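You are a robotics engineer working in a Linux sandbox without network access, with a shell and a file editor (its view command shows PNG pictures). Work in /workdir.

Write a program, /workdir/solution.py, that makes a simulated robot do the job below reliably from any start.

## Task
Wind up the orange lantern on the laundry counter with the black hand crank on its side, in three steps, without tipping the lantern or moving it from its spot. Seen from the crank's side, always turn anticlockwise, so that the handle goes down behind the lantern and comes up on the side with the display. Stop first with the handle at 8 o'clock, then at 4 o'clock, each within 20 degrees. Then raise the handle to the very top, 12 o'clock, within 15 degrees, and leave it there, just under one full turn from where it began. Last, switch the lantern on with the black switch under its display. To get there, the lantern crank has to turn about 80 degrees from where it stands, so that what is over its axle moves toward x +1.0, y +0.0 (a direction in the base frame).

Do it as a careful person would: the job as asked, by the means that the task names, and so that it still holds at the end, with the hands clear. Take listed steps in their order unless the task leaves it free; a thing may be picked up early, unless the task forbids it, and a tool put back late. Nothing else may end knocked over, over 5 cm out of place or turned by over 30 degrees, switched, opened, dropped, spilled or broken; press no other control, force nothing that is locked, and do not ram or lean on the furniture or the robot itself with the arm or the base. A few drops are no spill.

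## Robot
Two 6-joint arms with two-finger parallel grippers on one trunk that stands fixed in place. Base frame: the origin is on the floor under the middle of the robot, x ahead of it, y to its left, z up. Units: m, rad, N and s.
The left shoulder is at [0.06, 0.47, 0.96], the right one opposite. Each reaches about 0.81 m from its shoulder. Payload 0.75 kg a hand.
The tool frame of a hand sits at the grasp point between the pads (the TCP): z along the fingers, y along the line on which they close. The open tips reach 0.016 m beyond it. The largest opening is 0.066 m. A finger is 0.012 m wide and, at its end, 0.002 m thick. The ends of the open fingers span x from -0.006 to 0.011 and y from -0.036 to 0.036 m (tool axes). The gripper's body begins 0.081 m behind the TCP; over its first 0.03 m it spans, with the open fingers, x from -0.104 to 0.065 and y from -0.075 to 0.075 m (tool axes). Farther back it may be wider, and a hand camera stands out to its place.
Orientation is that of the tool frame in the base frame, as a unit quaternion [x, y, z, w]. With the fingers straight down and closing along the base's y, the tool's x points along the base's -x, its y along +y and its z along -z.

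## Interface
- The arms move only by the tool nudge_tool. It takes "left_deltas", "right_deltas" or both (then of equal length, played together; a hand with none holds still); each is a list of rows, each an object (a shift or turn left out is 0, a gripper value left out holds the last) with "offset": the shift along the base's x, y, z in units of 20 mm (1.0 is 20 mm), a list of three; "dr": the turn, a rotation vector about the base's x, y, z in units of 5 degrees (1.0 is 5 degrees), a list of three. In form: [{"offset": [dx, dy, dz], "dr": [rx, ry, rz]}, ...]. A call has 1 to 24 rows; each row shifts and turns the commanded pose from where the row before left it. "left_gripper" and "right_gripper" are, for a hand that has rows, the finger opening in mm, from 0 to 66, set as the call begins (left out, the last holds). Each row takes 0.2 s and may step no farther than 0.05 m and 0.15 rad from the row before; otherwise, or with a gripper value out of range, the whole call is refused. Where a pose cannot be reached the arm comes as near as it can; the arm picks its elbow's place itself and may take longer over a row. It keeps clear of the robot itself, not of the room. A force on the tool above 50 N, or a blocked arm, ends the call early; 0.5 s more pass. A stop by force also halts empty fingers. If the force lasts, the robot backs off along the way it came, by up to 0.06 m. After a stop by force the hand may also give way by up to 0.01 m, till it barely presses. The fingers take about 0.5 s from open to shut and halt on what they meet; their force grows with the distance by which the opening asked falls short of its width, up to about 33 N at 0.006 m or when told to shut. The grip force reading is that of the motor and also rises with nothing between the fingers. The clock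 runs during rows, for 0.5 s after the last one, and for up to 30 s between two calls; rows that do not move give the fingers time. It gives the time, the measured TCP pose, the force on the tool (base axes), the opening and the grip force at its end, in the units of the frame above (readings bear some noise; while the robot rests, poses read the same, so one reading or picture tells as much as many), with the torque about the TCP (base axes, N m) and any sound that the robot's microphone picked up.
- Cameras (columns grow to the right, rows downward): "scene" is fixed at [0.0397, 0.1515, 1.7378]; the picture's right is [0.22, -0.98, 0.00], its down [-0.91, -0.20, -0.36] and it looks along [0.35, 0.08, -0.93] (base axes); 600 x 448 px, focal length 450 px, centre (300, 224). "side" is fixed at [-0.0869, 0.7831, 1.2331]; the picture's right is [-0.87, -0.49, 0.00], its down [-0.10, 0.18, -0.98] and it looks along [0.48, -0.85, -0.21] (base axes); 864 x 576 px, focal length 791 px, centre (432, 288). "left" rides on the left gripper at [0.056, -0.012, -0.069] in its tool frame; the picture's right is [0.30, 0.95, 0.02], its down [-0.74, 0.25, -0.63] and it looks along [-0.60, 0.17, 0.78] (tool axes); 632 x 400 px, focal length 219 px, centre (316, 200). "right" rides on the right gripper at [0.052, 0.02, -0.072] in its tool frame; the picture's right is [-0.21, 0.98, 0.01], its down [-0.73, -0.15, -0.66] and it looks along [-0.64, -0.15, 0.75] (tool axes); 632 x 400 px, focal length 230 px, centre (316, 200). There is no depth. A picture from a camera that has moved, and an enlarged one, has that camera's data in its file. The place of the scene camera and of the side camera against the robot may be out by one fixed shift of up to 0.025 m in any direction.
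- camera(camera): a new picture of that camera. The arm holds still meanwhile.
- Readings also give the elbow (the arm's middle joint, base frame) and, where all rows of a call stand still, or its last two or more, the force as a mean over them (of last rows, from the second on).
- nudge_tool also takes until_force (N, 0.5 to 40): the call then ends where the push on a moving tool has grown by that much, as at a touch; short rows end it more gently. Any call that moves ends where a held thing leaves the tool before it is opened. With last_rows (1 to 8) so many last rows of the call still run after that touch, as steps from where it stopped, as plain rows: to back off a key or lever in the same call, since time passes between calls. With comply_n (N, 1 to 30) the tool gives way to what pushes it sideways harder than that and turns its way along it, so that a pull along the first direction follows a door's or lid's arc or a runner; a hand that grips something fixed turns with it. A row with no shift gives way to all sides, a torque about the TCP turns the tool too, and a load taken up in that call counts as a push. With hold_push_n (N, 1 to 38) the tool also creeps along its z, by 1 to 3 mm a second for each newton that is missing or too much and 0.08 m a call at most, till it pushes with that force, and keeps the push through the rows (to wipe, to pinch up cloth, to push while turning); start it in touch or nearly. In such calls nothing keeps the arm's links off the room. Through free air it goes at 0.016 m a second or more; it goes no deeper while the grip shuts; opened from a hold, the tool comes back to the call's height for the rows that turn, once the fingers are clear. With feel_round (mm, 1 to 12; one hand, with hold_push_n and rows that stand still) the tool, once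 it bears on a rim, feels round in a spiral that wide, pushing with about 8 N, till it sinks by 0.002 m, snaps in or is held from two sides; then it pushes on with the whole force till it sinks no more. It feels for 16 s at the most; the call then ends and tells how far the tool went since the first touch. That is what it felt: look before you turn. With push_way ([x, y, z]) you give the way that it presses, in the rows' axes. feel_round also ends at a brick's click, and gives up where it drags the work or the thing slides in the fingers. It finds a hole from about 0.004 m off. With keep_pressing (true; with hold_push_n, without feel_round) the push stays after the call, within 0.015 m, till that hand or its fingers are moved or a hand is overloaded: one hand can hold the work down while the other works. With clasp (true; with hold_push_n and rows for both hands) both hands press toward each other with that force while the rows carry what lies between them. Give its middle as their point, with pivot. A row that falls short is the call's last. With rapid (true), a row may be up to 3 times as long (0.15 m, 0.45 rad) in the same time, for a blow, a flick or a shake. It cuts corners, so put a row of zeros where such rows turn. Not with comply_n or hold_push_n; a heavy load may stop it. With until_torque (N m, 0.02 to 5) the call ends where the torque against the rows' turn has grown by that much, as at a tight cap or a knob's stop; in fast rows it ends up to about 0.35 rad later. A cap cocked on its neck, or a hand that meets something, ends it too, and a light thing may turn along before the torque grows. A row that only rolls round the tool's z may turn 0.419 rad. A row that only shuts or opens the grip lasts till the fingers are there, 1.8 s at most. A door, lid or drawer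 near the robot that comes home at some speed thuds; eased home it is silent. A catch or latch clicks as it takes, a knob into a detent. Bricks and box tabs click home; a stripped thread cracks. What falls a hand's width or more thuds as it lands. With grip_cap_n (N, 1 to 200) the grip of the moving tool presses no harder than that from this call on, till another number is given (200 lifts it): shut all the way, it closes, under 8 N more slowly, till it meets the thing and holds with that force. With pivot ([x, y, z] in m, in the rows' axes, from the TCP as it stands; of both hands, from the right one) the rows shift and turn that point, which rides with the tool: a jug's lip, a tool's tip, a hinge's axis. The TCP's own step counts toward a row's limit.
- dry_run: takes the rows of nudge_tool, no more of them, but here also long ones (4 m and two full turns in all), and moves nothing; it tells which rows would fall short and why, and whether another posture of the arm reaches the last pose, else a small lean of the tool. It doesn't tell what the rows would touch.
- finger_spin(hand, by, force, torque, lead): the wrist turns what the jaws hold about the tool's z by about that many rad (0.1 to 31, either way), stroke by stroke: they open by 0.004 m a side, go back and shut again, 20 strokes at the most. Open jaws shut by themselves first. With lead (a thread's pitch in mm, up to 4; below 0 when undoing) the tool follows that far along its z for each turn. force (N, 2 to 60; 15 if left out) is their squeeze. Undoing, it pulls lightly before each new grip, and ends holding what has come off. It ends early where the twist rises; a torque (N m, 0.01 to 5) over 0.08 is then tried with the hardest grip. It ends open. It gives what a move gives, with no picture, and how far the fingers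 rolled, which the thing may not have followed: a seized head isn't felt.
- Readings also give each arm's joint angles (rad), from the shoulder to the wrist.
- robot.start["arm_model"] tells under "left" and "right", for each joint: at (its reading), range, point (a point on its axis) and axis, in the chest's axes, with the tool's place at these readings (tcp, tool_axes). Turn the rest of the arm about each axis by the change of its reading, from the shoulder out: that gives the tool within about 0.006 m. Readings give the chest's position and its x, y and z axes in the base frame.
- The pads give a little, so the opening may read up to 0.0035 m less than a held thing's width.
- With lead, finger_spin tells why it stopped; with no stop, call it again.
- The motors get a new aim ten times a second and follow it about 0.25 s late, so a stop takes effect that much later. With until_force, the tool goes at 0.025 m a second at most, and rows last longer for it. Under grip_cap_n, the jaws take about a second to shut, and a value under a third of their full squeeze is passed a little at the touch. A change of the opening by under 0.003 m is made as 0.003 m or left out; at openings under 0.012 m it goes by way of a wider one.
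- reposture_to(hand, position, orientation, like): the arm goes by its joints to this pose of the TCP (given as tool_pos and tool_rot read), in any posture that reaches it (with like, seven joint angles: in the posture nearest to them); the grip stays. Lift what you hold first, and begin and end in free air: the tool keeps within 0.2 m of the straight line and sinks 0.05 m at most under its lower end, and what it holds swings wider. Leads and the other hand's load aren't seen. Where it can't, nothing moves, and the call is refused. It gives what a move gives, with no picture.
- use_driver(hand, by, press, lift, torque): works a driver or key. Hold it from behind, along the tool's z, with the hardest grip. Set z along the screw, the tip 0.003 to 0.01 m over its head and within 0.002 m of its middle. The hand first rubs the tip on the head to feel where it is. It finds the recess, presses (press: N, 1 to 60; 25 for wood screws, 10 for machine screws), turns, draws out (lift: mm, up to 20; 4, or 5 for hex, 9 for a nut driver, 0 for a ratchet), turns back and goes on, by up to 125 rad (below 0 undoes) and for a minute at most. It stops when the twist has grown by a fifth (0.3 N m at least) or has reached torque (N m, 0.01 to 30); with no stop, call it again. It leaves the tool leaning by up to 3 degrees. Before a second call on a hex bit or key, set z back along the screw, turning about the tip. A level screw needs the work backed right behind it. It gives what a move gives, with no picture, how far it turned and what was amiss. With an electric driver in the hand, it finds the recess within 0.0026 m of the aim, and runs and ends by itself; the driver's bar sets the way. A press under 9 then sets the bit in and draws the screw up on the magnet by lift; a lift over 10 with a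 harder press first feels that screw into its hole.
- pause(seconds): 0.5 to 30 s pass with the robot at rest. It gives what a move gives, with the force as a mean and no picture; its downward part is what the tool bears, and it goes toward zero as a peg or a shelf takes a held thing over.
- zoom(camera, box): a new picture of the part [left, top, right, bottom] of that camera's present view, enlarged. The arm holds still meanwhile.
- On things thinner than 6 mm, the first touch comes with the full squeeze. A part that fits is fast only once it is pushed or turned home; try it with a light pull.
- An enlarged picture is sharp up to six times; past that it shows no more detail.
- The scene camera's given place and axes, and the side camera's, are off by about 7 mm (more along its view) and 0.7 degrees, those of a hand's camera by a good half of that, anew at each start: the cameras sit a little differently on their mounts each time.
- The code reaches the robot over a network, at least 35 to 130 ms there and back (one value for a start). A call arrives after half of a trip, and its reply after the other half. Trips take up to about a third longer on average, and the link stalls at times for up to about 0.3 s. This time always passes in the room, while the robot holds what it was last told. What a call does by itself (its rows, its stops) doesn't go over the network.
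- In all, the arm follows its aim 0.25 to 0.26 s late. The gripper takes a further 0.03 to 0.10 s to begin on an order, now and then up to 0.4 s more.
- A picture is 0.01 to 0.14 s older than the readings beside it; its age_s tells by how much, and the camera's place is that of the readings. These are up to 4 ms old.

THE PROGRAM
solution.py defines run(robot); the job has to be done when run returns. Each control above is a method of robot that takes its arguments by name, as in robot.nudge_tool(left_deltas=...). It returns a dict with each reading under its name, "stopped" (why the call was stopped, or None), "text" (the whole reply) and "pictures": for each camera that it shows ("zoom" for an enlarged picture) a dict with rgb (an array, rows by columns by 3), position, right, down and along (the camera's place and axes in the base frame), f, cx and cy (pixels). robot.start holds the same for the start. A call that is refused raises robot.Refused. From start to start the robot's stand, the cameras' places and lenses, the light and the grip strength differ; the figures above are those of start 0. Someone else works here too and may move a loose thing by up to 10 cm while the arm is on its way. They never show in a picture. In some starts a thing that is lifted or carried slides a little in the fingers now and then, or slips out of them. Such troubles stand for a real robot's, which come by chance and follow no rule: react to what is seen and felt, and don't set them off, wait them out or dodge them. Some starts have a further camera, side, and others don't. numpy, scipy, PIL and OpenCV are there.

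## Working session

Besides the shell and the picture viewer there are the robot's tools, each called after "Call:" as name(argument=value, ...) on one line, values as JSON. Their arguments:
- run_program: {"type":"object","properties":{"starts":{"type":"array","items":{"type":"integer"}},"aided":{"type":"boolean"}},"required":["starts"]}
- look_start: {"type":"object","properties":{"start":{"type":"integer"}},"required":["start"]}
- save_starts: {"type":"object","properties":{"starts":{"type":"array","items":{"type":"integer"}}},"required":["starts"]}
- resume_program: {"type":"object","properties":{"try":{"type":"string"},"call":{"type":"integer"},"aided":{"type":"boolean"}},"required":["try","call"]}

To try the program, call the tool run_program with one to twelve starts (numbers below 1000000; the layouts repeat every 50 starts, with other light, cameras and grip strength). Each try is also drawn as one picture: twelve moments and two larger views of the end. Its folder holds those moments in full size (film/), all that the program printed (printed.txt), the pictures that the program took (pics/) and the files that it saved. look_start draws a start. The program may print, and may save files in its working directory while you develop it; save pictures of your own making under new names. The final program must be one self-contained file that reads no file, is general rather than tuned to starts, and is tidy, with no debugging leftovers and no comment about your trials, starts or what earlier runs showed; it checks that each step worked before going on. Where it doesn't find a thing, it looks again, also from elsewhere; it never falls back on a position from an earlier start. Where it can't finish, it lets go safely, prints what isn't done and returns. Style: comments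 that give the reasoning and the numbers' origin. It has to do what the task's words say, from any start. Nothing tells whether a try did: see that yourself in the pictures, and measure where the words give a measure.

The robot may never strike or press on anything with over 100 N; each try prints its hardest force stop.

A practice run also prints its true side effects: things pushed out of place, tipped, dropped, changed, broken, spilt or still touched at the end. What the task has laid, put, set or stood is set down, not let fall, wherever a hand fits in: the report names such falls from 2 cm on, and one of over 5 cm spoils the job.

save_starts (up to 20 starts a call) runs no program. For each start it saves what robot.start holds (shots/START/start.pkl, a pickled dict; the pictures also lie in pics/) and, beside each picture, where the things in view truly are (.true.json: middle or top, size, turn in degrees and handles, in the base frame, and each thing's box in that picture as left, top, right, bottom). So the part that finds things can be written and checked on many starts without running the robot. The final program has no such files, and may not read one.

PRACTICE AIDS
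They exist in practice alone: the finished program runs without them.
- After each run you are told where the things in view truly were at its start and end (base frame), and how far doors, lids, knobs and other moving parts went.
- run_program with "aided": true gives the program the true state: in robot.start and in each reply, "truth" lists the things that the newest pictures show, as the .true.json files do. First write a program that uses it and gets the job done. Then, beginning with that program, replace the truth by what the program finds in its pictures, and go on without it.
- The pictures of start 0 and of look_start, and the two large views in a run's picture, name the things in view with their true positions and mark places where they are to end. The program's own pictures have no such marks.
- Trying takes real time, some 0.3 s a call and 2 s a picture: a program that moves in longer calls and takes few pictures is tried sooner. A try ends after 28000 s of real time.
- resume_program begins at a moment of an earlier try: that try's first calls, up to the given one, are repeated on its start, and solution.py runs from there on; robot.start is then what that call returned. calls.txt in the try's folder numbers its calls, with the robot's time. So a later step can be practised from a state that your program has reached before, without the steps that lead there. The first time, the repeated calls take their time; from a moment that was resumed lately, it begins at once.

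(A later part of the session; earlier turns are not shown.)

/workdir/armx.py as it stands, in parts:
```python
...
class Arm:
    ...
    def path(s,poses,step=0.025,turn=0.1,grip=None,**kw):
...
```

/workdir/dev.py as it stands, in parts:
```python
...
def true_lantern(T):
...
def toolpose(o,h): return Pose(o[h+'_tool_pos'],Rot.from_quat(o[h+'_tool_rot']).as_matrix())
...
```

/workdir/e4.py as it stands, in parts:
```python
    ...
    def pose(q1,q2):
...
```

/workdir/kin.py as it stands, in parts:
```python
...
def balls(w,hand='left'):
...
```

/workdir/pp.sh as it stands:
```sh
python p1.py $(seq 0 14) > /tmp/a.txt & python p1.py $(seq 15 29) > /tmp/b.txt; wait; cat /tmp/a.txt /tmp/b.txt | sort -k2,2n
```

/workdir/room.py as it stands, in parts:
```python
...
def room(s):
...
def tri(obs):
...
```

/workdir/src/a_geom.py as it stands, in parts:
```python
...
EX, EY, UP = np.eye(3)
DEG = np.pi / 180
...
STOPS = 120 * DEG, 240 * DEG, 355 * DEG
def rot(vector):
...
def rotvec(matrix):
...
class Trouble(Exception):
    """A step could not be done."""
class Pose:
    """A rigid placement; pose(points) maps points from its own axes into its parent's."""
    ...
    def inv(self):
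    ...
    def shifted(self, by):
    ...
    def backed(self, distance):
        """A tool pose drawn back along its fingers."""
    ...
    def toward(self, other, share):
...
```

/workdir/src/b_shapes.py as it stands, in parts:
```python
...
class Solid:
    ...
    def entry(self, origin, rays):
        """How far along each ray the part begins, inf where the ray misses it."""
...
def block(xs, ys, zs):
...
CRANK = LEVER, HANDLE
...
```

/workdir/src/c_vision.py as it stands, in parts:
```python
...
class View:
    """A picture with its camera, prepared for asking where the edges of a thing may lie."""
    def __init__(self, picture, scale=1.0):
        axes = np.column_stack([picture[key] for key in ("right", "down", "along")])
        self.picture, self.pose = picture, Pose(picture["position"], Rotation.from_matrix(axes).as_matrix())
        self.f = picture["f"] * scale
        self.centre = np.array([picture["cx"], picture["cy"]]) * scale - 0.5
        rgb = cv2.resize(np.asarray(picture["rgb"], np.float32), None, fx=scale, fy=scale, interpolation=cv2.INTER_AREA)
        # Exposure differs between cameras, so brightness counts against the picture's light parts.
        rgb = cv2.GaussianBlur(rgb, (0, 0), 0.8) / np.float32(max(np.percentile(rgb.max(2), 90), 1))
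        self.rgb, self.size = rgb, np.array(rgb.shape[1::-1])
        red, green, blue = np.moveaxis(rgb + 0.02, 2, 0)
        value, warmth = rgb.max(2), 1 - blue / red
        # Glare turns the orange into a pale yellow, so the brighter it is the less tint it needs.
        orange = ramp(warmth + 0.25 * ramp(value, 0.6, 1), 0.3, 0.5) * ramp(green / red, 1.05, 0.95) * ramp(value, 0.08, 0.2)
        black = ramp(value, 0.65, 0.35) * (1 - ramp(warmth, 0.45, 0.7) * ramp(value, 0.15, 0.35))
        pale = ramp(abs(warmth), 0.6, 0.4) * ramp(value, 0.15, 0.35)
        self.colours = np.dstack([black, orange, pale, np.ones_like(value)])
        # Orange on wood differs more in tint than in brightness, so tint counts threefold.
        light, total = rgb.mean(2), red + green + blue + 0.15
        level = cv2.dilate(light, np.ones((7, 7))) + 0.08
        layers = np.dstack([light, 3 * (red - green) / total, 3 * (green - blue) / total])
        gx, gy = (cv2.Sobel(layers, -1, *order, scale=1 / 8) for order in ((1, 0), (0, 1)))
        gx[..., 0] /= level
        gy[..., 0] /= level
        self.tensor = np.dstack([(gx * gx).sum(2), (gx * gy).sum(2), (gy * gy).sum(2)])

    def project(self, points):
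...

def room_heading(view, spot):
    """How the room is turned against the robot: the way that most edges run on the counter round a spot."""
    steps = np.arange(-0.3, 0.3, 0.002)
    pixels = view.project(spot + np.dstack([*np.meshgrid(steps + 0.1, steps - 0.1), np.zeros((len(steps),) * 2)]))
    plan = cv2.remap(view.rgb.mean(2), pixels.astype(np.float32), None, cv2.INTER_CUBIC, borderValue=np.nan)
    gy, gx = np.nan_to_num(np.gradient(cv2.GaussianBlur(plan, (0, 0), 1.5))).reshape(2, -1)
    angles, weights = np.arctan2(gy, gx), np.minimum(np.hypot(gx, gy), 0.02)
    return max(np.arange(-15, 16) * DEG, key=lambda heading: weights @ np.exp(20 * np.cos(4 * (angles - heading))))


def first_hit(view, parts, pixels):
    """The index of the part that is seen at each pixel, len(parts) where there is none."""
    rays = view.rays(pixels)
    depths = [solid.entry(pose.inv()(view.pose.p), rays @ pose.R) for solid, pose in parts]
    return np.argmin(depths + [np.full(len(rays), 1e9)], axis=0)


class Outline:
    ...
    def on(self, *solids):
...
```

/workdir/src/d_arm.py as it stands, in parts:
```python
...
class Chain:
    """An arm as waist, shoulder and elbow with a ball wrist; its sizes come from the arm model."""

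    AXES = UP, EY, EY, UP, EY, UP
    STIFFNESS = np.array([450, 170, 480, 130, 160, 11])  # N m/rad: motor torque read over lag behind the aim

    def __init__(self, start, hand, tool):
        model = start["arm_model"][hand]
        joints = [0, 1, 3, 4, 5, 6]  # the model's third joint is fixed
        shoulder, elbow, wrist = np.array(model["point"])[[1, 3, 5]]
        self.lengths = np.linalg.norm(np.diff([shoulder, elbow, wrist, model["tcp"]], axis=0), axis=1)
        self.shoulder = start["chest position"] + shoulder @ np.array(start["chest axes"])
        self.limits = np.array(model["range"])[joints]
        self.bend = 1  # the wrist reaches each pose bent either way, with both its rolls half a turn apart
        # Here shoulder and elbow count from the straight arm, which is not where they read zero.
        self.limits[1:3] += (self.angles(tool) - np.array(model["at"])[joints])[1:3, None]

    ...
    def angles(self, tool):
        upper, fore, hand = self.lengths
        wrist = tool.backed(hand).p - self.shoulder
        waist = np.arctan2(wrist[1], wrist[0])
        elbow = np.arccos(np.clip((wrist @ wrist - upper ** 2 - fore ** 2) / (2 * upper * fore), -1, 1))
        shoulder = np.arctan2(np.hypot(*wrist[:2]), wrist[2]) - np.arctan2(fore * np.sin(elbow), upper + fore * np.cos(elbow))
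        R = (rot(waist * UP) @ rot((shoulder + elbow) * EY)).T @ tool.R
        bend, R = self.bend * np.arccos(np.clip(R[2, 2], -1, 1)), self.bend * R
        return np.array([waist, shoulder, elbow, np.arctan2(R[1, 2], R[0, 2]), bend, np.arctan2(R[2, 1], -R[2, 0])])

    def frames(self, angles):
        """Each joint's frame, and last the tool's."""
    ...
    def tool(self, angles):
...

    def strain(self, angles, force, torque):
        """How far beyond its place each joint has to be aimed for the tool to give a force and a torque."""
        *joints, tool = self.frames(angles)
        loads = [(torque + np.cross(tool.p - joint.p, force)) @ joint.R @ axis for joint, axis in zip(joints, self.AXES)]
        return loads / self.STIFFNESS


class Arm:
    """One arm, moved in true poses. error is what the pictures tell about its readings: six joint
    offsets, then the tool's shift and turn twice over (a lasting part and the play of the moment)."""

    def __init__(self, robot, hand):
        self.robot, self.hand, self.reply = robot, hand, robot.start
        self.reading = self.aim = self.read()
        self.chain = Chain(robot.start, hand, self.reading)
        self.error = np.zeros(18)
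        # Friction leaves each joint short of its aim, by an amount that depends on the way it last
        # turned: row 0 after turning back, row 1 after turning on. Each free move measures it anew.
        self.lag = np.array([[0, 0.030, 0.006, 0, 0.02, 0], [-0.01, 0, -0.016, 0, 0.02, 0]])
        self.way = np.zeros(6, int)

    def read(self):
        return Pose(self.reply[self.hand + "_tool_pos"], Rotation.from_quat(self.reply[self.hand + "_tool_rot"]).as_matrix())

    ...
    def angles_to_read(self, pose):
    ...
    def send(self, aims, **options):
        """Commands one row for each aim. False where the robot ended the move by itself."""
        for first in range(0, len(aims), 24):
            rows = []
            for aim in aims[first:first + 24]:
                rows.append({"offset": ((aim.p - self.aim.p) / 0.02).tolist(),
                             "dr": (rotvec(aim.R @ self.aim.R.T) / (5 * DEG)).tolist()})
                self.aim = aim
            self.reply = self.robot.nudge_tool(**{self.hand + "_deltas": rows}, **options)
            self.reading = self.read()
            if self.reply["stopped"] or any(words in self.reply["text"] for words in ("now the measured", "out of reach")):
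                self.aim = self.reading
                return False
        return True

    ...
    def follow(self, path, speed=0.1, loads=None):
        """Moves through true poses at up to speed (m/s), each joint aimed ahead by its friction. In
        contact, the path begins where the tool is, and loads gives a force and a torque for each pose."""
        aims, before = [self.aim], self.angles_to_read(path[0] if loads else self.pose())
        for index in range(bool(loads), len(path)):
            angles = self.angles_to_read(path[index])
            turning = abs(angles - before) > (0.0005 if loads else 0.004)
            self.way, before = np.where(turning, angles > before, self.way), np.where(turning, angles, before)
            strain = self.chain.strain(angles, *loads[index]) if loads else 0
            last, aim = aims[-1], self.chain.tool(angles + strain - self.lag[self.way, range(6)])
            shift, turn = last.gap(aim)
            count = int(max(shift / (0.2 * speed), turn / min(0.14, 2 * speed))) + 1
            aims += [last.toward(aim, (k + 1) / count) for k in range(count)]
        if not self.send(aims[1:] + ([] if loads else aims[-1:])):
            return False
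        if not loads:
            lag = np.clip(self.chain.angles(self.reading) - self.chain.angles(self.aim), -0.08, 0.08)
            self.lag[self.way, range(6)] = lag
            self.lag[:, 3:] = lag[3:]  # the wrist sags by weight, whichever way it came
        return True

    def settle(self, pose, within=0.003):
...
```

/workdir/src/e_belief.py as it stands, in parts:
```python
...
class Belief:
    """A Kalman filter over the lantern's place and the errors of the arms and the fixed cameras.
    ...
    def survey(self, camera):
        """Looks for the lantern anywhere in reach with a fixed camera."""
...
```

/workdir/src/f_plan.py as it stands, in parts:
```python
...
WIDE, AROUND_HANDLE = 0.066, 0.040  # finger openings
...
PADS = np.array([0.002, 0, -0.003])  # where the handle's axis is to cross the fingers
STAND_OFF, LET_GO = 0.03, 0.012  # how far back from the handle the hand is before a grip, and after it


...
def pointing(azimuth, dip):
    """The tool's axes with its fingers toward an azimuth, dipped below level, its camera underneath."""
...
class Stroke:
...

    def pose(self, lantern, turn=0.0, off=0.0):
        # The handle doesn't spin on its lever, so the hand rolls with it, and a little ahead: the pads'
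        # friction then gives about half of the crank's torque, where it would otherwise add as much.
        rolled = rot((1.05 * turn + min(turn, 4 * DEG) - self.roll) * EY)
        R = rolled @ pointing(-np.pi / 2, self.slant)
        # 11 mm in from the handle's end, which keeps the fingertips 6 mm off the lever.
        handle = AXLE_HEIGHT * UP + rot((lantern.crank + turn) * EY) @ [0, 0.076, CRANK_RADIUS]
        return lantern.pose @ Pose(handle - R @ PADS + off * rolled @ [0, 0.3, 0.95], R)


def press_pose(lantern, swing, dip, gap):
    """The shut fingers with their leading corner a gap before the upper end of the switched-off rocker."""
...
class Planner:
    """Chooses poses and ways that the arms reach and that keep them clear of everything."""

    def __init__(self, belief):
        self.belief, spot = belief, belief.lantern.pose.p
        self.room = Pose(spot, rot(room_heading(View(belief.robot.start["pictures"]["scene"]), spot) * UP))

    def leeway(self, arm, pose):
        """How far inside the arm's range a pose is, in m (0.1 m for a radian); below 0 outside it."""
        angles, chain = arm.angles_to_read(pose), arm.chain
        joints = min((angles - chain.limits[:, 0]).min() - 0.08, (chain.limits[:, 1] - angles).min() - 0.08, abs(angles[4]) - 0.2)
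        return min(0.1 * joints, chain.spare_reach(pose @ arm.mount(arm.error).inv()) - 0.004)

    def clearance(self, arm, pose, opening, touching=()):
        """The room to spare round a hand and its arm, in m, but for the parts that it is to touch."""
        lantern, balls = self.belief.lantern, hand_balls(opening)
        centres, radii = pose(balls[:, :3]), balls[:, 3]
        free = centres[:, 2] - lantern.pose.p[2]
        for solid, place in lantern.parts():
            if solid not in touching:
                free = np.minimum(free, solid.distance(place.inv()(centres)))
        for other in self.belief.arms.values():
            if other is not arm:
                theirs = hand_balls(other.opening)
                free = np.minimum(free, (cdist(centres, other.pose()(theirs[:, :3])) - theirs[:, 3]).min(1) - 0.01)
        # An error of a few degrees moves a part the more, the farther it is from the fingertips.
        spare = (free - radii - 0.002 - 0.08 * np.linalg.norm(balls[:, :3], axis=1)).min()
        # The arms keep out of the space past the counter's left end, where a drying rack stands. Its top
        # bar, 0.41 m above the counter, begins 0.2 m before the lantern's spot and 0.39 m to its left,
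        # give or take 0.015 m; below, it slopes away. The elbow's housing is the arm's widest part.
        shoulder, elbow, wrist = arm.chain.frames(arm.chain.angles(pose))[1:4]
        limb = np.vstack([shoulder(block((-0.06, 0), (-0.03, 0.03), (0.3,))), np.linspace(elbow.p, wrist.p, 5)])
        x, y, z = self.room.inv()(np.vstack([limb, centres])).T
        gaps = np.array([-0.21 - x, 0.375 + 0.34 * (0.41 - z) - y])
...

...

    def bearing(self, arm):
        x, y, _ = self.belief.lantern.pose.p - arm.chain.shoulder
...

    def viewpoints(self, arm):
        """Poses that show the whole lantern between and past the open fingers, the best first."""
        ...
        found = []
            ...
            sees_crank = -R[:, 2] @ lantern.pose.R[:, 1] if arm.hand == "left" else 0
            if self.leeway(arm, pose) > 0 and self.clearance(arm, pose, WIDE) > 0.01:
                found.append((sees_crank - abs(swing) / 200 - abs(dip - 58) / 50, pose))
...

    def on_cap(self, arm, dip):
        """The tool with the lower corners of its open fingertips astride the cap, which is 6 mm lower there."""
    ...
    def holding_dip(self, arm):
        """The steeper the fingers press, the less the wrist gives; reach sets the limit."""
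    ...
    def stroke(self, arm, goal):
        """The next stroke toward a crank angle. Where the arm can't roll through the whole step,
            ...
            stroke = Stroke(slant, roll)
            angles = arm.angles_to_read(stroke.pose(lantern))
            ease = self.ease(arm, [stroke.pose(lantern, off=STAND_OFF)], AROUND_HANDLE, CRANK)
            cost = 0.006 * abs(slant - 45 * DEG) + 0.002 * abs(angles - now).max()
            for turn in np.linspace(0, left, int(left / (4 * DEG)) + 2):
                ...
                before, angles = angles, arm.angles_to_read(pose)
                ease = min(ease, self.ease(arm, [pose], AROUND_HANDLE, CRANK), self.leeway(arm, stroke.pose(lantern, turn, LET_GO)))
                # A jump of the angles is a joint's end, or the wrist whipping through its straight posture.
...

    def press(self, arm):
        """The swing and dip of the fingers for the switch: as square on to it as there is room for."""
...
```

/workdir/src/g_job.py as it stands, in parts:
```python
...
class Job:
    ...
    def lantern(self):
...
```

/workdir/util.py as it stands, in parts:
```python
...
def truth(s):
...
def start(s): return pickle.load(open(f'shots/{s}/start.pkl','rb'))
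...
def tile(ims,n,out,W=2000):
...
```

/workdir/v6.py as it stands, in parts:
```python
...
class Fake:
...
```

```bash
cd /workdir && cat > r3.py <<'E'
from dev import *
from room import *
top=tri([(17,'side',686,135),(24,'side',631,90),(15,'side',178,159),(9,'side',816,69)])
np.set_printoptions(precision=1)
H=[(3,-225,601,'f'),(3,-276,751,'u'),(3,-162,902,'u'),(6,-270,450,'f'),(6,-398,602,'u'),(6,-384,752,'u'),(6,-230,895,'u'),(13,-502,899,'f'),(13,-552,1048,'f'),(13,-569,1200,'u'),(3,-150,451,'n'),(3,-119,1049,'n')]
st=start(3);C=Chain(st,'left',toolpose(st,'left'));RM={}
for s in(3,6,13): R,t,e=room(s);RM[s]=Pose(R@top[0]+t,R@rot(UP*np.arctan2(.12,.99)))
def gaps(p,half=.03):
    out=[]
    for s,q1,q2,k in H:
        q1/=1e3;q2/=1e3;e=C.shoulder[2]+.306*np.cos(q2);pitch=np.arcsin((e-1.12)/C.lengths[1]);F=C.frames([q1,q2,np.pi/2+pitch-q2,0,0,0])
        B=np.vstack([F[1](block((-.06,0),(half,),(.3,))),F[2](np.array([[0,half,0],[0,half*.8,.03],[0,half*.4,.06],[0,0,.1],[0,-.01,.15]]))]);x,y,z=RM[s].inv()(B).T
        g=np.array([p[0]-x,(p[1]-p[2]*z-y)/np.hypot(1,p[2])]);out.append(np.linalg.norm(np.maximum(g,0),axis=0)+np.minimum(g.max(0),0)-p[3])
    return np.array(out)
def res(p,half): g=gaps(p,half);return np.r_[[x[:2].min() if h[3]=='u' else x[2:].min() if h[3]=='f' else 0 for x,h in zip(g,H)],np.minimum(g.min(1),0),(p-[0,0,.34,.04])*[.1,.1,.03,.1]]
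for half in(.02,.03,.04):
    r=least_squares(res,[0,0,.34,.04],args=(half,));print(half,r.x*1000,r.fun[:10]*1000)
print(gaps(r.x,half)*1000)
E
python r3.py
```

```text
0.02 [ 11.6  23.4 590.3  95.2] [ -0.1   5.2  -0.6  -5.   10.8   9.2   1.9 -13.2  10.5  10.4]
0.03 [-26.  -69.6 410.8  -5.7] [ -1.7  11.   -4.3   5.5  12.3   7.4  -0.8 -11.   -3.7   6.1]
0.04 [-21.5 -47.8 410.2   3.3] [-4.3  3.2 -2.2 -1.9 15.3  4.6  1.6 -8.8  0.8  8.9]
[[ 41.6  -3.4  -4.3  13.7  38.9  67.7  94.9]
 [  3.2  26.2  25.8  44.2  69.6  98.8 126.5]
 [ -2.2  23.3  22.8  37.3  59.   83.1 104.2]
 [ 73.6  23.3  20.9  -1.9  20.1  52.2  83.7]
 [ 34.5  15.3  14.9  37.6  66.8 101.4 136.5]
 [  4.6  39.   39.1  60.7  88.9 122.1 155.5]
 [  1.6  30.7  30.7  47.9  72.1  99.7 125.5]
 [ 66.1  31.9  27.8   3.7  -8.8  21.2  50.2]
 [ 39.5  12.7   8.2   0.8  26.2  55.7  84.4]
 [ 15.9   8.9  10.5  27.9  51.9  79.5 105.8]
 [ 84.7  31.9  29.5   4.1   8.2  35.7  61. ]
 [  7.   31.7  31.5  43.4  62.7  83.5 100.5]]
```

```bash
cd /workdir && cp runs/017_start3/solution.py solution.py && python room.py | awk 'NR>2{print $1,$4,$10,$11,$12,$13}' | tr '\n' ';'
```

```text
0 6.9 [ 0.127 -0.105] -89.0;1 -4.7 [ 0.131 -0.104] -94.0;2 5.9 [ 0.104 -0.11 ];3 3.5 [ 0.118 -0.119] -91.0;4 -2.1 [ 0.119 -0.119] -41.0;5 -3.8 [ 0.131 -0.117] -96.0;6 5.9 [ 0.119 -0.116] -126.0;7 2.3 [ 0.127 -0.097] -36.0;8 -0.1 lantern [ 0.13 -0.086];9 0.5 [ 0.127 -0.112] -89.0;10 -6.0 [ 0.11 -0.111] -51.0;11 1.1 [ 0.122 -0.12 ];12 1.8 [ 0.118 -0.096] -139.0;13 -4.9 [ 0.125 -0.1 ];14 -1.3 [ 0.128 -0.11 ];15 -0.8 [ 0.122 -0.105] -95.0;16 2.7 [ 0.116 -0.104] -86.0;17 4.0 [ 0.118 -0.105] -137.0;18 2.7 [ 0.132 -0.115] -40.0;19 -4.4 [ 0.124 -0.113] -97.0;20 -5.5 [ 0.114 -0.106] -147.0;21 -3.2 lantern [ 0.134 -0.112];22 -4.1 [ 0.122 -0.114] -46.0;23 4.3 [ 0.112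 -0.103] -83.0;24 6.6 [ 0.119 -0.123] -91.0;25 4.9 [ 0.129 -0.101] -35.0;26 4.5 [ 0.115 -0.108] -138.0;27 -5.8 [ 0.12 -0.117] -142.0;28 4.3 [ 0.112 -0.121] -125.0;29 3.0 [ 0.113 -0.121] -92.0;
```

Call:
run_program(starts=[3], aided=true)

```text
start 3: the program ran to its end; ended at 258 s after 76 calls; force stops 0; side effects: none; picture: runs/019_start3/film.png
truly, at the start (base frame, m): lantern crank middle [0.478, 0.138, 0.984], turned to 40.0 degrees (shut 0.0, open 360.0); lantern switch middle [0.406, 0.079, 0.923], turned to -10.0 degrees (shut -10.0, open 10.0); wind-up lantern middle [0.455, 0.078, 0.989], turned -91.0 degrees; canvas shoe middle [0.448, -0.257, 0.915], turned 0.0 degrees; hand towel middle [0.49, 0.571, 0.939], its own corners [[0.32, 0.538, 0.822], [0.641, 0.568, 0.811], [0.652, 0.584, 0.843], [0.336, 0.586, 0.823]], 12% lying open; tea towel middle [0.63, 0.495, 1.192], its own corners [[0.487, 0.484, 1.089], [0.76, 0.486, 1.098], [0.768, 0.516, 1.09], [0.496, 0.504, 1.1]], 12% lying open; shoe dryer button middle [0.552, -0.289, 0.898], slid to -0.0 (shut 0.0, open 0.003)
truly, at the end (base frame, m): lantern crank middle [0.478, 0.138, 0.984], turned to 40.0 degrees (shut 0.0, open 360.0); lantern switch middle [0.406, 0.079, 0.923], turned to -10.0 degrees (shut -10.0, open 10.0); wind-up lantern middle [0.455, 0.078, 0.989], turned -91.0 degrees; canvas shoe middle [0.448, -0.257, 0.915], turned 0.0 degrees; tea towel middle [0.613, 0.502, 1.191], its own corners [[0.469, 0.496, 1.088], [0.738, 0.485, 1.093], [0.751, 0.52, 1.093], [0.483, 0.514, 1.1]], 12% lying open; shoe dryer button middle [0.552, -0.289, 0.898], slid to -0.0 (shut 0.0, open 0.003); hand towel middle [0.476, 0.582, 0.939], its own corners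 [[0.307, 0.557, 0.821], [0.624, 0.572, 0.81], [0.638, 0.588, 0.844], [0.324, 0.601, 0.822]], 12% lying open; shoe dryer middle [0.713, -0.17, 0.948], turned -87.0 degrees
truly, parts that move: lantern crank turns from 0 (shut) to 360 (open) degrees: 40 at the start, 40 to 40 on the way, 40 at the end; lantern switch turns from -10 (shut) to 10 (open) degrees: -10 at the start, -10 to -10 on the way, -10 at the end; shoe dryer button slides from 0 (shut) to 3 (open) mm: -0 at the start, -0 to -0 on the way, -0 at the end
Not done: x
{'tilt': 0, 'back': 0, 'top': 40.0, 'shift': 0, 'yaw': 0, 't': 257.5} || crank 40.0 sw -10.0 d[0 0] yaw +0 tilt 0
```

```bash
cd /workdir && python - <<'E'
p='src/c_vision.py';s=open(p).read()
a=s.index("def room_heading");b=s.index("def first_hit")
s=s[:a]+'''def counter_corner(view, spot):
    """The pose of the counter's front left corner, near a spot on it. Its two edges are the
    lines, square to each other, across which the wood's warm tint drops the most."""
    xs, ys = np.arange(-0.24, 0.36, 0.002), np.arange(0.24, -0.36, -0.002)
    grid = np.dstack([*np.meshgrid(xs, ys), np.zeros((len(ys), len(xs)))])
    found = []
    for heading in np.arange(-12, 12.1, 0.5) * DEG:
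        room = Pose(spot, rot(heading * UP))
        plan = cv2.remap(view.warmth, view.project(room(grid)).astype(np.float32), None, cv2.INTER_LINEAR, borderMode=cv2.BORDER_REPLICATE)
        front, left = (np.gradient(strip[80:, :90].mean(0)) for strip in (plan, plan.T))
        found.append((front.max() + left.max(), room @ Pose([xs[front.argmax()], ys[left.argmax()], 0])))
    return max(found, key=lambda entry: entry[0])[1]


'''+s[b:]
s=s.replace("        self.colours = np.dstack([black, orange, pale, np.ones_like(value)])","        self.warmth, self.colours = warmth, np.dstack([black, orange, pale, np.ones_like(value)])")
open(p,'w').write(s)
E
cat > v9.py <<'E'
from v6 import *
from room import room,tri
cor=tri([(17,'scene',302,170),(25,'scene',297,191),(0,'scene',283,255),(0,'side',360,505),(8,'side',420,412)]);top=tri([(17,'side',686,135),(24,'side',631,90),(15,'side',178,159),(9,'side',816,69)]);E=[];Q=[]
for s in range(30):
    r=Fake(s);B=Belief(r,{h:Arm(r,h) for h in('left','right')});B.survey('scene');L=true_lantern(truth(s));t0=time.time();c=counter_corner(View(r.start['pictures']['scene']),B.lantern.pose.p);t0=time.time()-t0
    R,t,e=room(s);Rr=R@rot(UP*np.arctan2(.12,.99));E.append(np.r_[1000*(c.inv()(B.lantern.pose.p)-Rr.T@(L.pose.p-R@cor[0]-t))[:2],rotvec(c.R@Rr.T)[2]/DEG]);Q.append(c.shifted(L.pose.p-B.lantern.pose.p).inv()(R@top[0]+t))
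E=np.array(E);print(E.T.round(0),E.mean(0),E.std(0),t0,np.mean(Q,0),np.std(Q,0))
E
python v9.py
```

```text
[[  7.   3.   6.   2.   1.   1.   5.  23. -14.   1.  24.   6.   8.  -3.   2.  -0.   4.   4.  16.  38.   2.   0.   8.   2.   1.   1.  -1.   0.   4.  29.]
 [ -1.   0.   2.   1.   1.   1.   2.  -1. -14.   0.  -1.   0.  -4.   0.   2.   1.   2.  -3.   1.   3.   2.  -0.   4.   1.   3.   1.  -0.   1.   1.   1.]
 [ -0.  -0.   0.  -0.   1.  -0.   0.  -0.  -6.   0.  -1.  -1.  -1.   1.  -0.  -0.  -0.  -1.   0.  -1.  -1.  -0.   1.   0.   0.   0.  -0.   0.   1.  -0.]] [ 6.0021  0.2831 -0.3497] [10.1915  3.1788  1.2379] 0.23646259307861328 [-0.0552  0.2997  0.4139] [0.0141 0.0074 0.0001]
```

```bash
cd /workdir && cat > v10.py <<'E'
from v6 import *
ims=[]
for s in (8,19,29,7):
    r=Fake(s);B=Belief(r,{h:Arm(r,h) for h in('left','right')});B.survey('scene');V=View(r.start['pictures']['scene']);c=counter_corner(V,B.lantern.pose.p);im=V.picture['rgb'].copy()
    cv2.polylines(im,[V.project(c([[.45,0,0],[0,0,0],[0,-.45,0]])).astype(np.int32)],False,(0,255,0));ims.append(im)
tile(ims,2,'pics/a.png')
E
python v10.py
```

```text
(no output)
```

View /workdir/pics/a.png

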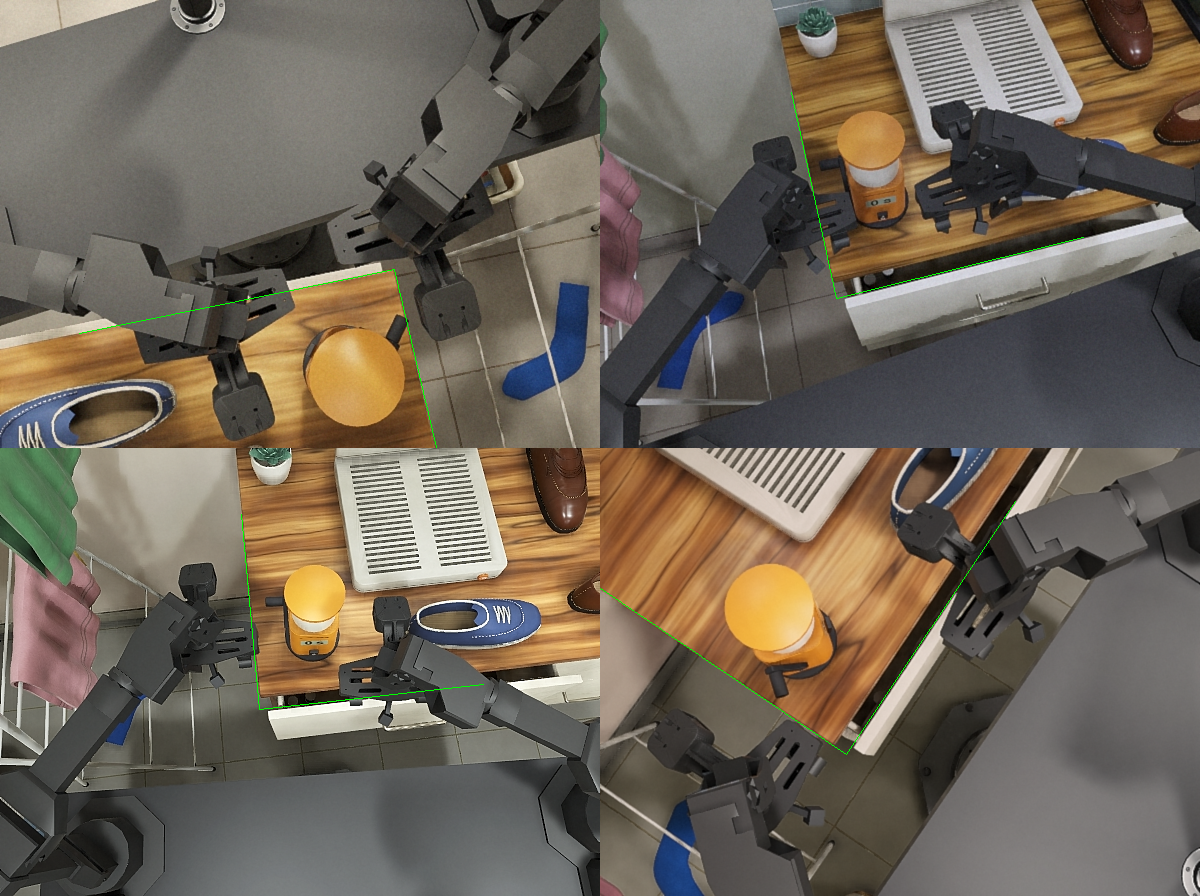

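```bash
cd /workdir && python - <<'E'
p='src/c_vision.py';s=open(p).read()
s=s.replace("        self.warmth, self.colours = warmth, np.dstack([black, orange, pale, np.ones_like(value)])","        self.colours = np.dstack([black, orange, pale, np.ones_like(value)])")
s=s.replace('''    found = []
    for heading in np.arange(-12''','''    red, blue = view.rgb[..., 0], view.rgb[..., 2]
    warmth, found = (red - blue) / (red + 0.4), []
    for heading in np.arange(-12''').replace("cv2.remap(view.warmth,","cv2.remap(warmth,")
open(p,'w').write(s)
E
python v9.py
```

```text
[[  7.   1.   4.   2.  -1.   1.   3.  -1. -14.   1.  -2.   6.   6.  -3.   2.  -0.   4.   2.   0.  10.  -0.  -2.   8.   2.  -1.  -1.  -1.  -2.   2.   1.]
 [  1.   0.   2.   1.   1.   1.   2.   1. -12.   0.   1.   0.  -4.   0.   2.   1.   2.  -1.   1.   3.   2.  -0.   4.   1.   3.   1.  -0.   1.   1.   1.]
 [  0.  -0.   0.  -0.   1.  -0.   0.   0.  -6.   0.  -1.  -1.  -1.   1.  -0.  -0.  -0.  -1.   0.  -1.  -1.  -0.   1.   0.   0.   0.  -0.   0.   1.  -0.]] [ 1.1354  0.6165 -0.2997] [4.2125 2.8244 1.238 ] 0.2122483253479004 [-0.0597  0.3002  0.4139] [0.011  0.007  0.0001]
```

```bash
cd /workdir && python - <<'E'
p='src/d_arm.py';s=open(p).read()
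s=s.replace('''        bend, R = self.bend * np.arccos(np.clip(R[2, 2], -1, 1)), self.bend * R
        return np.array([waist, shoulder, elbow, np.arctan2(R[1, 2], R[0, 2]), bend, np.arctan2(R[2, 1], -R[2, 0])])
''','''        return np.array([waist, shoulder, elbow, np.arctan2(R[1, 2], R[0, 2]),
                         np.arccos(np.clip(R[2, 2], -1, 1)), np.arctan2(R[2, 1], -R[2, 0])])
''')
s=s.replace("        self.bend = 1  # the wrist reaches each pose bent either way, with both its rolls half a turn apart\n","")
s=s.replace("[450, 170, 480, 130, 160, 11]","[190, 210, 380, 80, 120, 12]")
a=s.index("    def strain(");b=s.index("class Arm")
s=s[:a]+'''    def leverage(self, angles):
        """The matrix from the force and the torque that the tool gives to the torques in the joints."""
        *joints, tool = self.frames(angles)
        axes = np.array([joint.R @ axis for joint, axis in zip(joints, self.AXES)])
        return np.hstack([np.cross(axes, [tool.p - joint.p for joint in joints]), axes])


'''+s[b:]
s=s.replace('''        self.reading = self.aim = self.read()
        self.chain = Chain(robot.start, hand, self.reading)
''','''        self.reading = self.read()
        self.chain = Chain(robot.start, hand, self.reading)
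        # Rows count from the commanded pose, under which the resting arm has sagged by about 7 mm.
        self.aim = self.chain.tool(self.chain.angles(self.reading) - [0, 0.013, 0.007, 0, -0.003, 0])
''')
a=s.index("        # Friction leaves each");b=s.index("    def read(")
s=s[:a]+'''        # A joint's friction leaves it off its aim (lag, rad) and shows in the force reading (drag, N m).
        # Row 0 holds after turning back, row 1 after turning on. Each free move measures them anew.
        self.lag = np.array([[3, 36, 18, 5, 5, 6], [-2, 3, 2, -1, -5, 1]]) / 1000
        self.drag = np.array([[-0.6, -3.0, -1.9, -0.25, -0.3, 0], [0.4, 2.2, 1.8, 0.25, 0.3, 0]])
        self.way, self.sliding = np.zeros(6, int), False

'''+s[b:]
s=s.replace('''        aims, before = [self.aim], self.angles_to_read(path[0] if loads else self.pose())
''','''        aims, before = [self.aim], self.angles_to_read(path[0] if loads else self.pose())
        began = self.chain.angles(self.reading)
''')
s=s.replace("strain = self.chain.strain(angles, *loads[index]) if loads else 0","strain = self.chain.leverage(angles) @ loads[index] / Chain.STIFFNESS if loads else 0")
s=s.replace('''        if not loads:
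            lag = np.clip(self.chain.angles(self.reading) - self.chain.angles(self.aim), -0.08, 0.08)
            self.lag[self.way, range(6)] = lag
            self.lag[:, 3:] = lag[3:]  # the wrist sags by weight, whichever way it came
        return True
''','''        angles = self.chain.angles(self.reading)
        moved = (angles - began) * (2 * self.way - 1) > 0.008
        self.sliding = moved[1] and moved[2]
        if not loads:
            now = self.way, range(6)
            self.lag[now] += 0.6 * (np.clip(angles - self.chain.angles(self.aim), -0.06, 0.06) - self.lag[now])
            if self.sliding:
                spread = np.linalg.inv(self.chain.leverage(angles))[:3, :3]
                self.drag[self.way[:3], range(3)] += 0.3 * np.clip(np.linalg.solve(spread, self.force()), -1, 1)
        return True

    def force(self):
        """The force that the tool gives. It holds while shoulder and elbow are sliding: only then is their friction known."""
        friction = np.linalg.solve(self.chain.leverage(self.chain.angles(self.reading)), self.drag[self.way, range(6)])
        return -friction[:3] - self.reply[self.hand + "_contact_force"]
''')
open(p,'w').write(s)

p='src/f_plan.py';s=open(p).read()
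s=s.replace("abs(angles[4]) - 0.2)","angles[4] - 0.2)")
s=s.replace("STAND_OFF, LET_GO = 0.03, 0.012  # how far back from the handle the hand is before a grip, and after it\n","")
s=s.replace("def pose(self, lantern, turn=0.0, off=0.0):","def pose(self, lantern, turn=0.0):")
s=s.replace('''        rolled = rot((1.05 * turn + min(turn, 4 * DEG) - self.roll) * EY)
        R = rolled @ pointing(-np.pi / 2, self.slant)
''','''        R = rot((1.05 * turn + min(turn, 4 * DEG) - self.roll) * EY) @ pointing(-np.pi / 2, self.slant)
''').replace("Pose(handle - R @ PADS + off * rolled @ [0, 0.3, 0.95], R)","Pose(handle - R @ PADS, R)")
s=s.replace('''    def __init__(self, belief):
        self.belief, spot = belief, belief.lantern.pose.p
        self.room = Pose(spot, rot(room_heading(View(belief.robot.start["pictures"]["scene"]), spot) * UP))
''','''    def __init__(self, belief, corner):
        self.belief, self.corner = belief, corner
''')
s=s.replace('''        free = centres[:, 2] - lantern.pose.p[2]
''','''        # Past the counter's edges a hand may dip a little lower than its top.
        x, y, _ = self.corner.inv()(centres).T
        free = centres[:, 2] - lantern.pose.p[2] + np.clip(np.maximum(-x, y) - 0.01, 0, 0.02)
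''')
a=s.index("        spare = (free - radii");b=s.index("    def bearing(")
s=s[:a]+'''        return (free - radii - 0.002 - 0.06 * np.linalg.norm(balls[:, :3], axis=1)).min()

    def elbow_room(self, arm, pose):
        """How far an arm is from the space past the counter's left end, where a drying rack stands. Its top
        bar, 0.41 m above the counter, begins 0.07 m before the corner and 0.265 m to its left; below,
        it slopes away. The arm is filled with balls 0.06 m wide, two abreast at the elbow's housing."""
        frames = arm.chain.frames(arm.chain.angles(pose))
        upper = frames[1](block((-0.06, 0), (-0.03, 0.03), (0.3,)))
        fore = frames[2](np.vstack([block((0,), (-0.02, 0.02), (0.05, 0.25)), block((0,), (0,), (0.1, 0.15, 0.2))]))
        x, y, z = self.corner.inv()(np.vstack([upper, fore, pose(block((-0.08, 0.05), (-0.05, 0.05), (-0.09,))), pose.p])).T
        gaps = np.array([-0.07 - x, 0.93 * (0.265 - y) + 0.38 * (0.41 - z)])
        return (np.linalg.norm(np.maximum(gaps, 0), axis=0) + np.minimum(gaps.max(0), 0)).min() - 0.03

    def ease(self, arm, poses, opening, touching=()):
        """The least room of any kind over some poses; more than 12 mm is no better. The rack's place is
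        known only half as well as the others, so its room counts half."""
        least = min([0.012] + [self.leeway(arm, pose) for pose in poses])
        for pose in poses:
            if least > -0.004:
                least = min(least, self.clearance(arm, pose, opening, touching), self.elbow_room(arm, pose) / 2)
        return least

    def route(self, arm, goal, margin):
        """Poses from where the hand is to a goal: straight if that keeps the margin, else by the joints, drawn
        back at both ends and bowed in between. Near an end that has less room, it only has to gain room."""
        def room(pose):
            return np.array([self.clearance(arm, pose, arm.opening), self.elbow_room(arm, pose), 3 * self.leeway(arm, pose)])

        def lack(poses, wanted=(margin, 0.02, 0), gain=0.15):
            wants = [np.min([wanted] + [has + gain * np.linalg.norm(pose.p - p) for p, has in ends], axis=0) for pose in poses]
            return np.maximum(np.subtract(wants, [room(pose) for pose in poses]), 0).ravel()

        def bowed(shape):
            out, home = start.backed(0.1 * abs(shape[9])), goal.backed(0.1 * abs(shape[10]))
            bow = (1 - t) * chain.angles(out) + t * chain.angles(home) + np.sin(np.pi * t) * shape[:6]
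            bow[:, :3] += np.sin(2 * np.pi * t) * shape[6:9]
            return [start.toward(out, 0.5)] + [chain.tool(angles) for angles in bow] + [home.toward(goal, 0.5), goal]

        chain, start = arm.chain, arm.pose()
        ends = [(pose.p, room(pose) - 0.002) for pose in (start, goal)]
        count = 5 + int(8 * abs(chain.angles(goal) - chain.angles(start)).max())
        t = np.sin(np.linspace(0, np.pi / 2, count))[:, None] ** 2  # short steps at the ends, where it is tight
        straight = [start.toward(goal, share) for share in t[:, 0]]
        if abs(np.diff([chain.angles(pose) for pose in straight], axis=0)).max() < 0.5 and lack(straight).max() < 0.002:
            return straight[1:]
        # The search begins with no bow, then with the shoulder or the elbow raised.
        ways = []
        for waist, shoulder, elbow, back in ((0, 0, 0, 0.01), (0, -0.5, 0, 0.3), (-0.2, 0, -0.5, 0.3)):
            shape = np.r_[waist, shoulder, elbow, np.zeros(6), back, back]
            found = least_squares(lambda shape: np.r_[lack(bowed(shape)), 0.004 * shape], shape, max_nfev=15, x_scale=0.2)
            if found.fun[:-len(shape)].max() < 0.004:
                return bowed(found.x)
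            ways.append((found.cost, bowed(found.x)))
        way = min(ways, key=lambda entry: entry[0])[1]
        if lack(way, (0.002, 0, 0), 0).max() > 0.004:
            raise Trouble(f"there is no clear way for the {arm.hand} hand")
        return way

'''+s[b:]
s=s.replace("if self.leeway(arm, pose) > 0 and self.clearance(arm, pose, WIDE) > 0.01:","if self.leeway(arm, pose) > 0 and min(self.clearance(arm, pose, WIDE), self.elbow_room(arm, pose) / 3) > 0.01:")
s=s.replace('''            angles = arm.angles_to_read(stroke.pose(lantern))
            ease = self.ease(arm, [stroke.pose(lantern, off=STAND_OFF)], AROUND_HANDLE, CRANK)
''','''            angles, ease = arm.angles_to_read(stroke.pose(lantern)), np.inf
''').replace(", self.leeway(arm, stroke.pose(lantern, turn, LET_GO)))",")")
open(p,'w').write(s)
E
cat > p1.py <<'E'
from v6 import *
_r=Planner.route
def route(s,arm,goal,m):
    t=time.time();p=_r(s,arm,goal,m);q=np.array([arm.chain.angles(x) for x in [arm.pose()]+p]);j=abs(np.diff(q,axis=0)).max();k=min(s.elbow_room(arm,x) for x in p)
    if j>.4 or time.time()-t>8 or k<.005: out.append('<j%.1f %.0fs k%.0f>'%(j,time.time()-t,k*1000))
    return p
Planner.route=route
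def setup(s):
    r=Fake(s);A={h:Arm(r,h) for h in('left','right')};B=Belief(r,A);B.survey('scene');c=counter_corner(View(r.start['pictures']['scene']),B.lantern.pose.p);T=true_lantern(truth(s));c=c.shifted(T.pose.p-B.lantern.pose.p);B.lantern=T;return r,A,B,Planner(B,c)
if __name__=='__main__':
  for s in (map(int,sys.argv[1:]) if sys.argv[1:] else range(30)):
    r,A,B,P=setup(s);t=time.time();out=[s,int(truth(s)['wind-up lantern']['yaw'])];L=A['left']
    try:
        for h in A:
            V=P.viewpoints(A[h]);c=P.elbow_room(A[h],A[h].pose());p=P.route(A[h],V[0],0.03);A[h].reading=V[0]
            if h=='left': out.append('k%.0f v%d'%(c*1000,len(V)))
        d=P.holding_dip(A['right']);g=P.on_cap(A['right'],d);P.route(A['right'],g.shifted(0.02*UP).backed(0.03),0.02);A['right'].reading=g;r.start['left_opening']=0.04
        for goal in STOPS:
            while B.lantern.crank<goal-.01:
                k=P.stroke(L,goal);n=len(P.route(L,k.pose(B.lantern),0.015))
                L.reading=k.pose(B.lantern,k.span);B.lantern.crank+=k.span;out.append('%.0f/%.0f:%.0fe%.0f'%(k.slant/DEG,k.roll/DEG,k.span/DEG,k.ease*1000)+('' if n<30 else '*%d'%n))
            out.append('|')
        a=P.press(L);g=press_pose(B.lantern,*a,0.04);out.append('sw %.0f %.0f e%.0f'%(a[0]/DEG,a[1]/DEG,1000*P.ease(L,[g,press_pose(B.lantern,*a,0.02)],0)));out.append(len(P.route(L,g,0.015)))
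    except (Trouble,IndexError) as e: out.append(e)
    print(*out,'%.0fs'%(time.time()-t),flush=True)
E
cat > r4.py <<'E'
from p1 import *
H=[(3,-225,601,'f'),(3,-276,751,'u'),(3,-162,902,'u'),(6,-270,450,'f'),(6,-398,602,'u'),(6,-384,752,'u'),(6,-230,895,'u'),(13,-502,899,'f'),(13,-552,1048,'f'),(13,-569,1200,'u'),(3,-150,451,'n'),(3,-119,1049,'n')]
S={s:setup(s) for s in(3,6,13)}
for s,q1,q2,k in H:
    r,A,B,P=S[s];C=A['left'].chain;q1/=1e3;q2/=1e3;e=C.shoulder[2]+.306*np.cos(q2);pitch=np.arcsin((e-1.12)/C.lengths[1]);print(k,round(1000*P.elbow_room(A['left'],C.tool([q1,q2,np.pi/2+pitch-q2,-2,1,0]))),end=' ')
E
python r4.py; export OMP_NUM_THREADS=1 OPENBLAS_NUM_THREADS=1; time timeout 560 sh pp.sh
```

```text
f -10 u -4 u -11 f -7 u 5 u -3 u -9 f -30 f -3 u -1 n -16 n -1 20 -147 k115 v12 46/106:20e11*36 54/98:20e6 58/90:13e2 62/82:9e0 <j0.2 10s k43> 42/58:18e3*54 | 42/54:20e5 42/50:20e5 42/46:27e3 42/38:27e3 46/42:27e11 | 42/42:29e11 50/42:29e10 58/46:29e10 58/50:29e8 | sw 0 20 e12 23 25s
27 -142 k76 v10 46/106:20e11*35 58/98:20e6 62/90:13e1 <j0.2 9s k19> 42/58:13e9*53 42/54:13e10 | 42/54:20e7 42/46:20e4 42/46:27e3 42/38:27e3 46/42:27e11 | 42/42:29e11 50/46:29e12 54/50:29e12 58/54:29e9 | sw -10 20 e12 23 23s
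13 -141 k108 v5 <j0.2 8s k12> 70/110:20e2 66/102:12e0 70/90:4e1 70/90:4e1 70/90:4e-2 no grip on the handle is within reach 9s
12 -139 k55 v11 38/54:20e10 38/54:20e10 38/54:20e9 38/50:20e10 | 38/50:30e9 42/46:45e3 38/38:45e6 | 30/38:38e9 <j0.4 2s k15> 50/42:38e8 62/50:38e5 | sw -10 20 e12 23 16s
26 -138 k29 v9 42/110:27e9*30 58/98:27e1 there is no clear way for the left hand 23s
17 -137 k37 v12 38/46:40e7 38/42:40e10 | 38/30:40e10 38/22:40e6 38/22:40e10 | 34/22:38e9 26/26:38e8 26/34:38e7 | sw -10 20 e12 22 19s
6 -126 k63 v9 38/118:40e4 46/90:13e2 there is no clear way for the left hand 23s
28 -125 k28 v9 38/118:40e6 <j0.2 13s k14> 34/54:40e7*54 | 38/42:40e10 38/26:40e5 34/14:40e10 | 26/10:38e8 54/30:38e4 there is no clear way for the left hand 34s
19 -97 k89 v9 38/42:80e9 | 38/18:40e10 38/26:80e5 | 38/2:115e10 | sw 0 20 e12 34 11s
5 -96 k61 v10 46/26:80e5 | 42/34:60e3 42/2:60e3 | 42/-2:115e3 | sw 0 20 e12 33 25s
15 -95 <j0.1 0s k-24> k-27 v15 46/26:80e9 | 38/14:40e9 38/22:80e6 | 38/22:115e9 | sw 0 20 e12 31 12s
1 -94 k81 v9 34/46:80e10 | 38/22:40e10 38/22:80e6 | 34/2:115e10 | sw 0 20 e12 34 10s
11 -93 k70 v11 46/34:80e8 | 38/10:40e8 38/26:80e5 | 38/2:115e8 | sw 0 20 e12 32 15s
21 -93 k100 v12 38/46:80e10 | 38/22:40e10 38/26:80e5 | 34/2:115e10 | sw 0 20 e12 34 10s
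29 -92 k57 v9 46/38:80e5 | 42/34:60e3 42/6:60e3 | 42/-2:115e3 | sw 0 20 e12 <j0.2 9s k14> 34 26s
24 -91 k54 v12 42/38:80e10 | 38/18:40e10 38/30:80e5 | 34/10:115e9 | sw 0 20 e12 32 11s
3 -91 k38 v9 46/30:80e5 | 42/34:60e3 <j0.5 3s k17> 42/6:60e3 | 42/-2:115e3 | sw 0 20 e12 34 24s
0 -89 <j0.1 0s k2> k1 v9 46/26:80e5 | 38/38:60e4 38/2:60e4 | 38/-2:115e4 | sw 0 20 e12 <j0.2 8s k15> 33 28s
9 -89 k91 v6 38/114:40e12*30 26/106:40e7 | <j0.2 8s k13> 42/30:60e2*46 42/2:60e2 | 42/-18:58e2 46/34:57e4 | sw 0 20 e12 30 35s
14 -87 k91 v11 46/22:80e10 | 38/22:40e10 38/22:80e6 | 38/2:115e9 | sw 0 20 e12 32 13s
16 -86 k57 v9 38/98:40e10*31 38/98:40e7 | 38/70:20e7 <j0.2 9s k16> 42/34:50e1*53 42/18:50e3 | <j0.0 0s k1> 50/-42:58e0 there is no clear way for the left hand 30s
23 -83 k80 v15 46/22:80e11 | 38/18:40e10 38/22:80e6 | 38/2:115e10 | sw 0 20 e12 32 12s
10 -51 k104 v11 34/114:80e10 | 38/54:24e9 42/54:32e4 46/46:32e1 46/46:32e9 | 42/26:115e3 | sw -40 20 e12 34 16s
22 -46 k133 v10 38/14:80e5 | 46/-18:24e11 46/-14:32e1 42/-14:32e2 42/-18:32e4 | 38/-30:58e10 46/-50:57e11 | sw -40 20 e12 35 15s
8 -45 k91 v11 38/106:80e10 | 34/50:40e9 34/38:40e3 42/46:40e5 | 42/58:115e0 | sw -30 20 e12 32 14s
4 -41 k114 v10 38/106:80e10 | 34/50:40e5 34/42:40e2 42/50:40e3 | 26/62:58e8 34/110:57e10 | sw -30 20 e12 16 15s
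18 -40 k59 v9 38/106:80e10 | 38/50:30e9 34/38:30e5 38/38:30e2 42/38:30e9 | 34/66:58e6 30/102:57e9 | sw -30 20 e12 17 15s
2 -37 k71 v9 38/106:80e10 | 34/50:40e9 42/50:40e2 42/46:40e4 | 30/66:58e9 38/118:57e10 | sw -30 20 e10 15 14s
7 -36 k74 v9 38/106:80e10 | 38/54:40e5 42/50:40e2 38/46:40e3 | 26/62:58e8 26/106:57e9 | sw -30 20 e5 18 13s
25 -35 k84 v9 38/106:80e10 | 34/50:40e6 34/42:40e2 38/46:40e2 | 26/62:58e8 26/106:57e9 | sw -40 20 e1 14 13s
real	5m1.491s
user	9m48.401s
sys	0m0.423s
```

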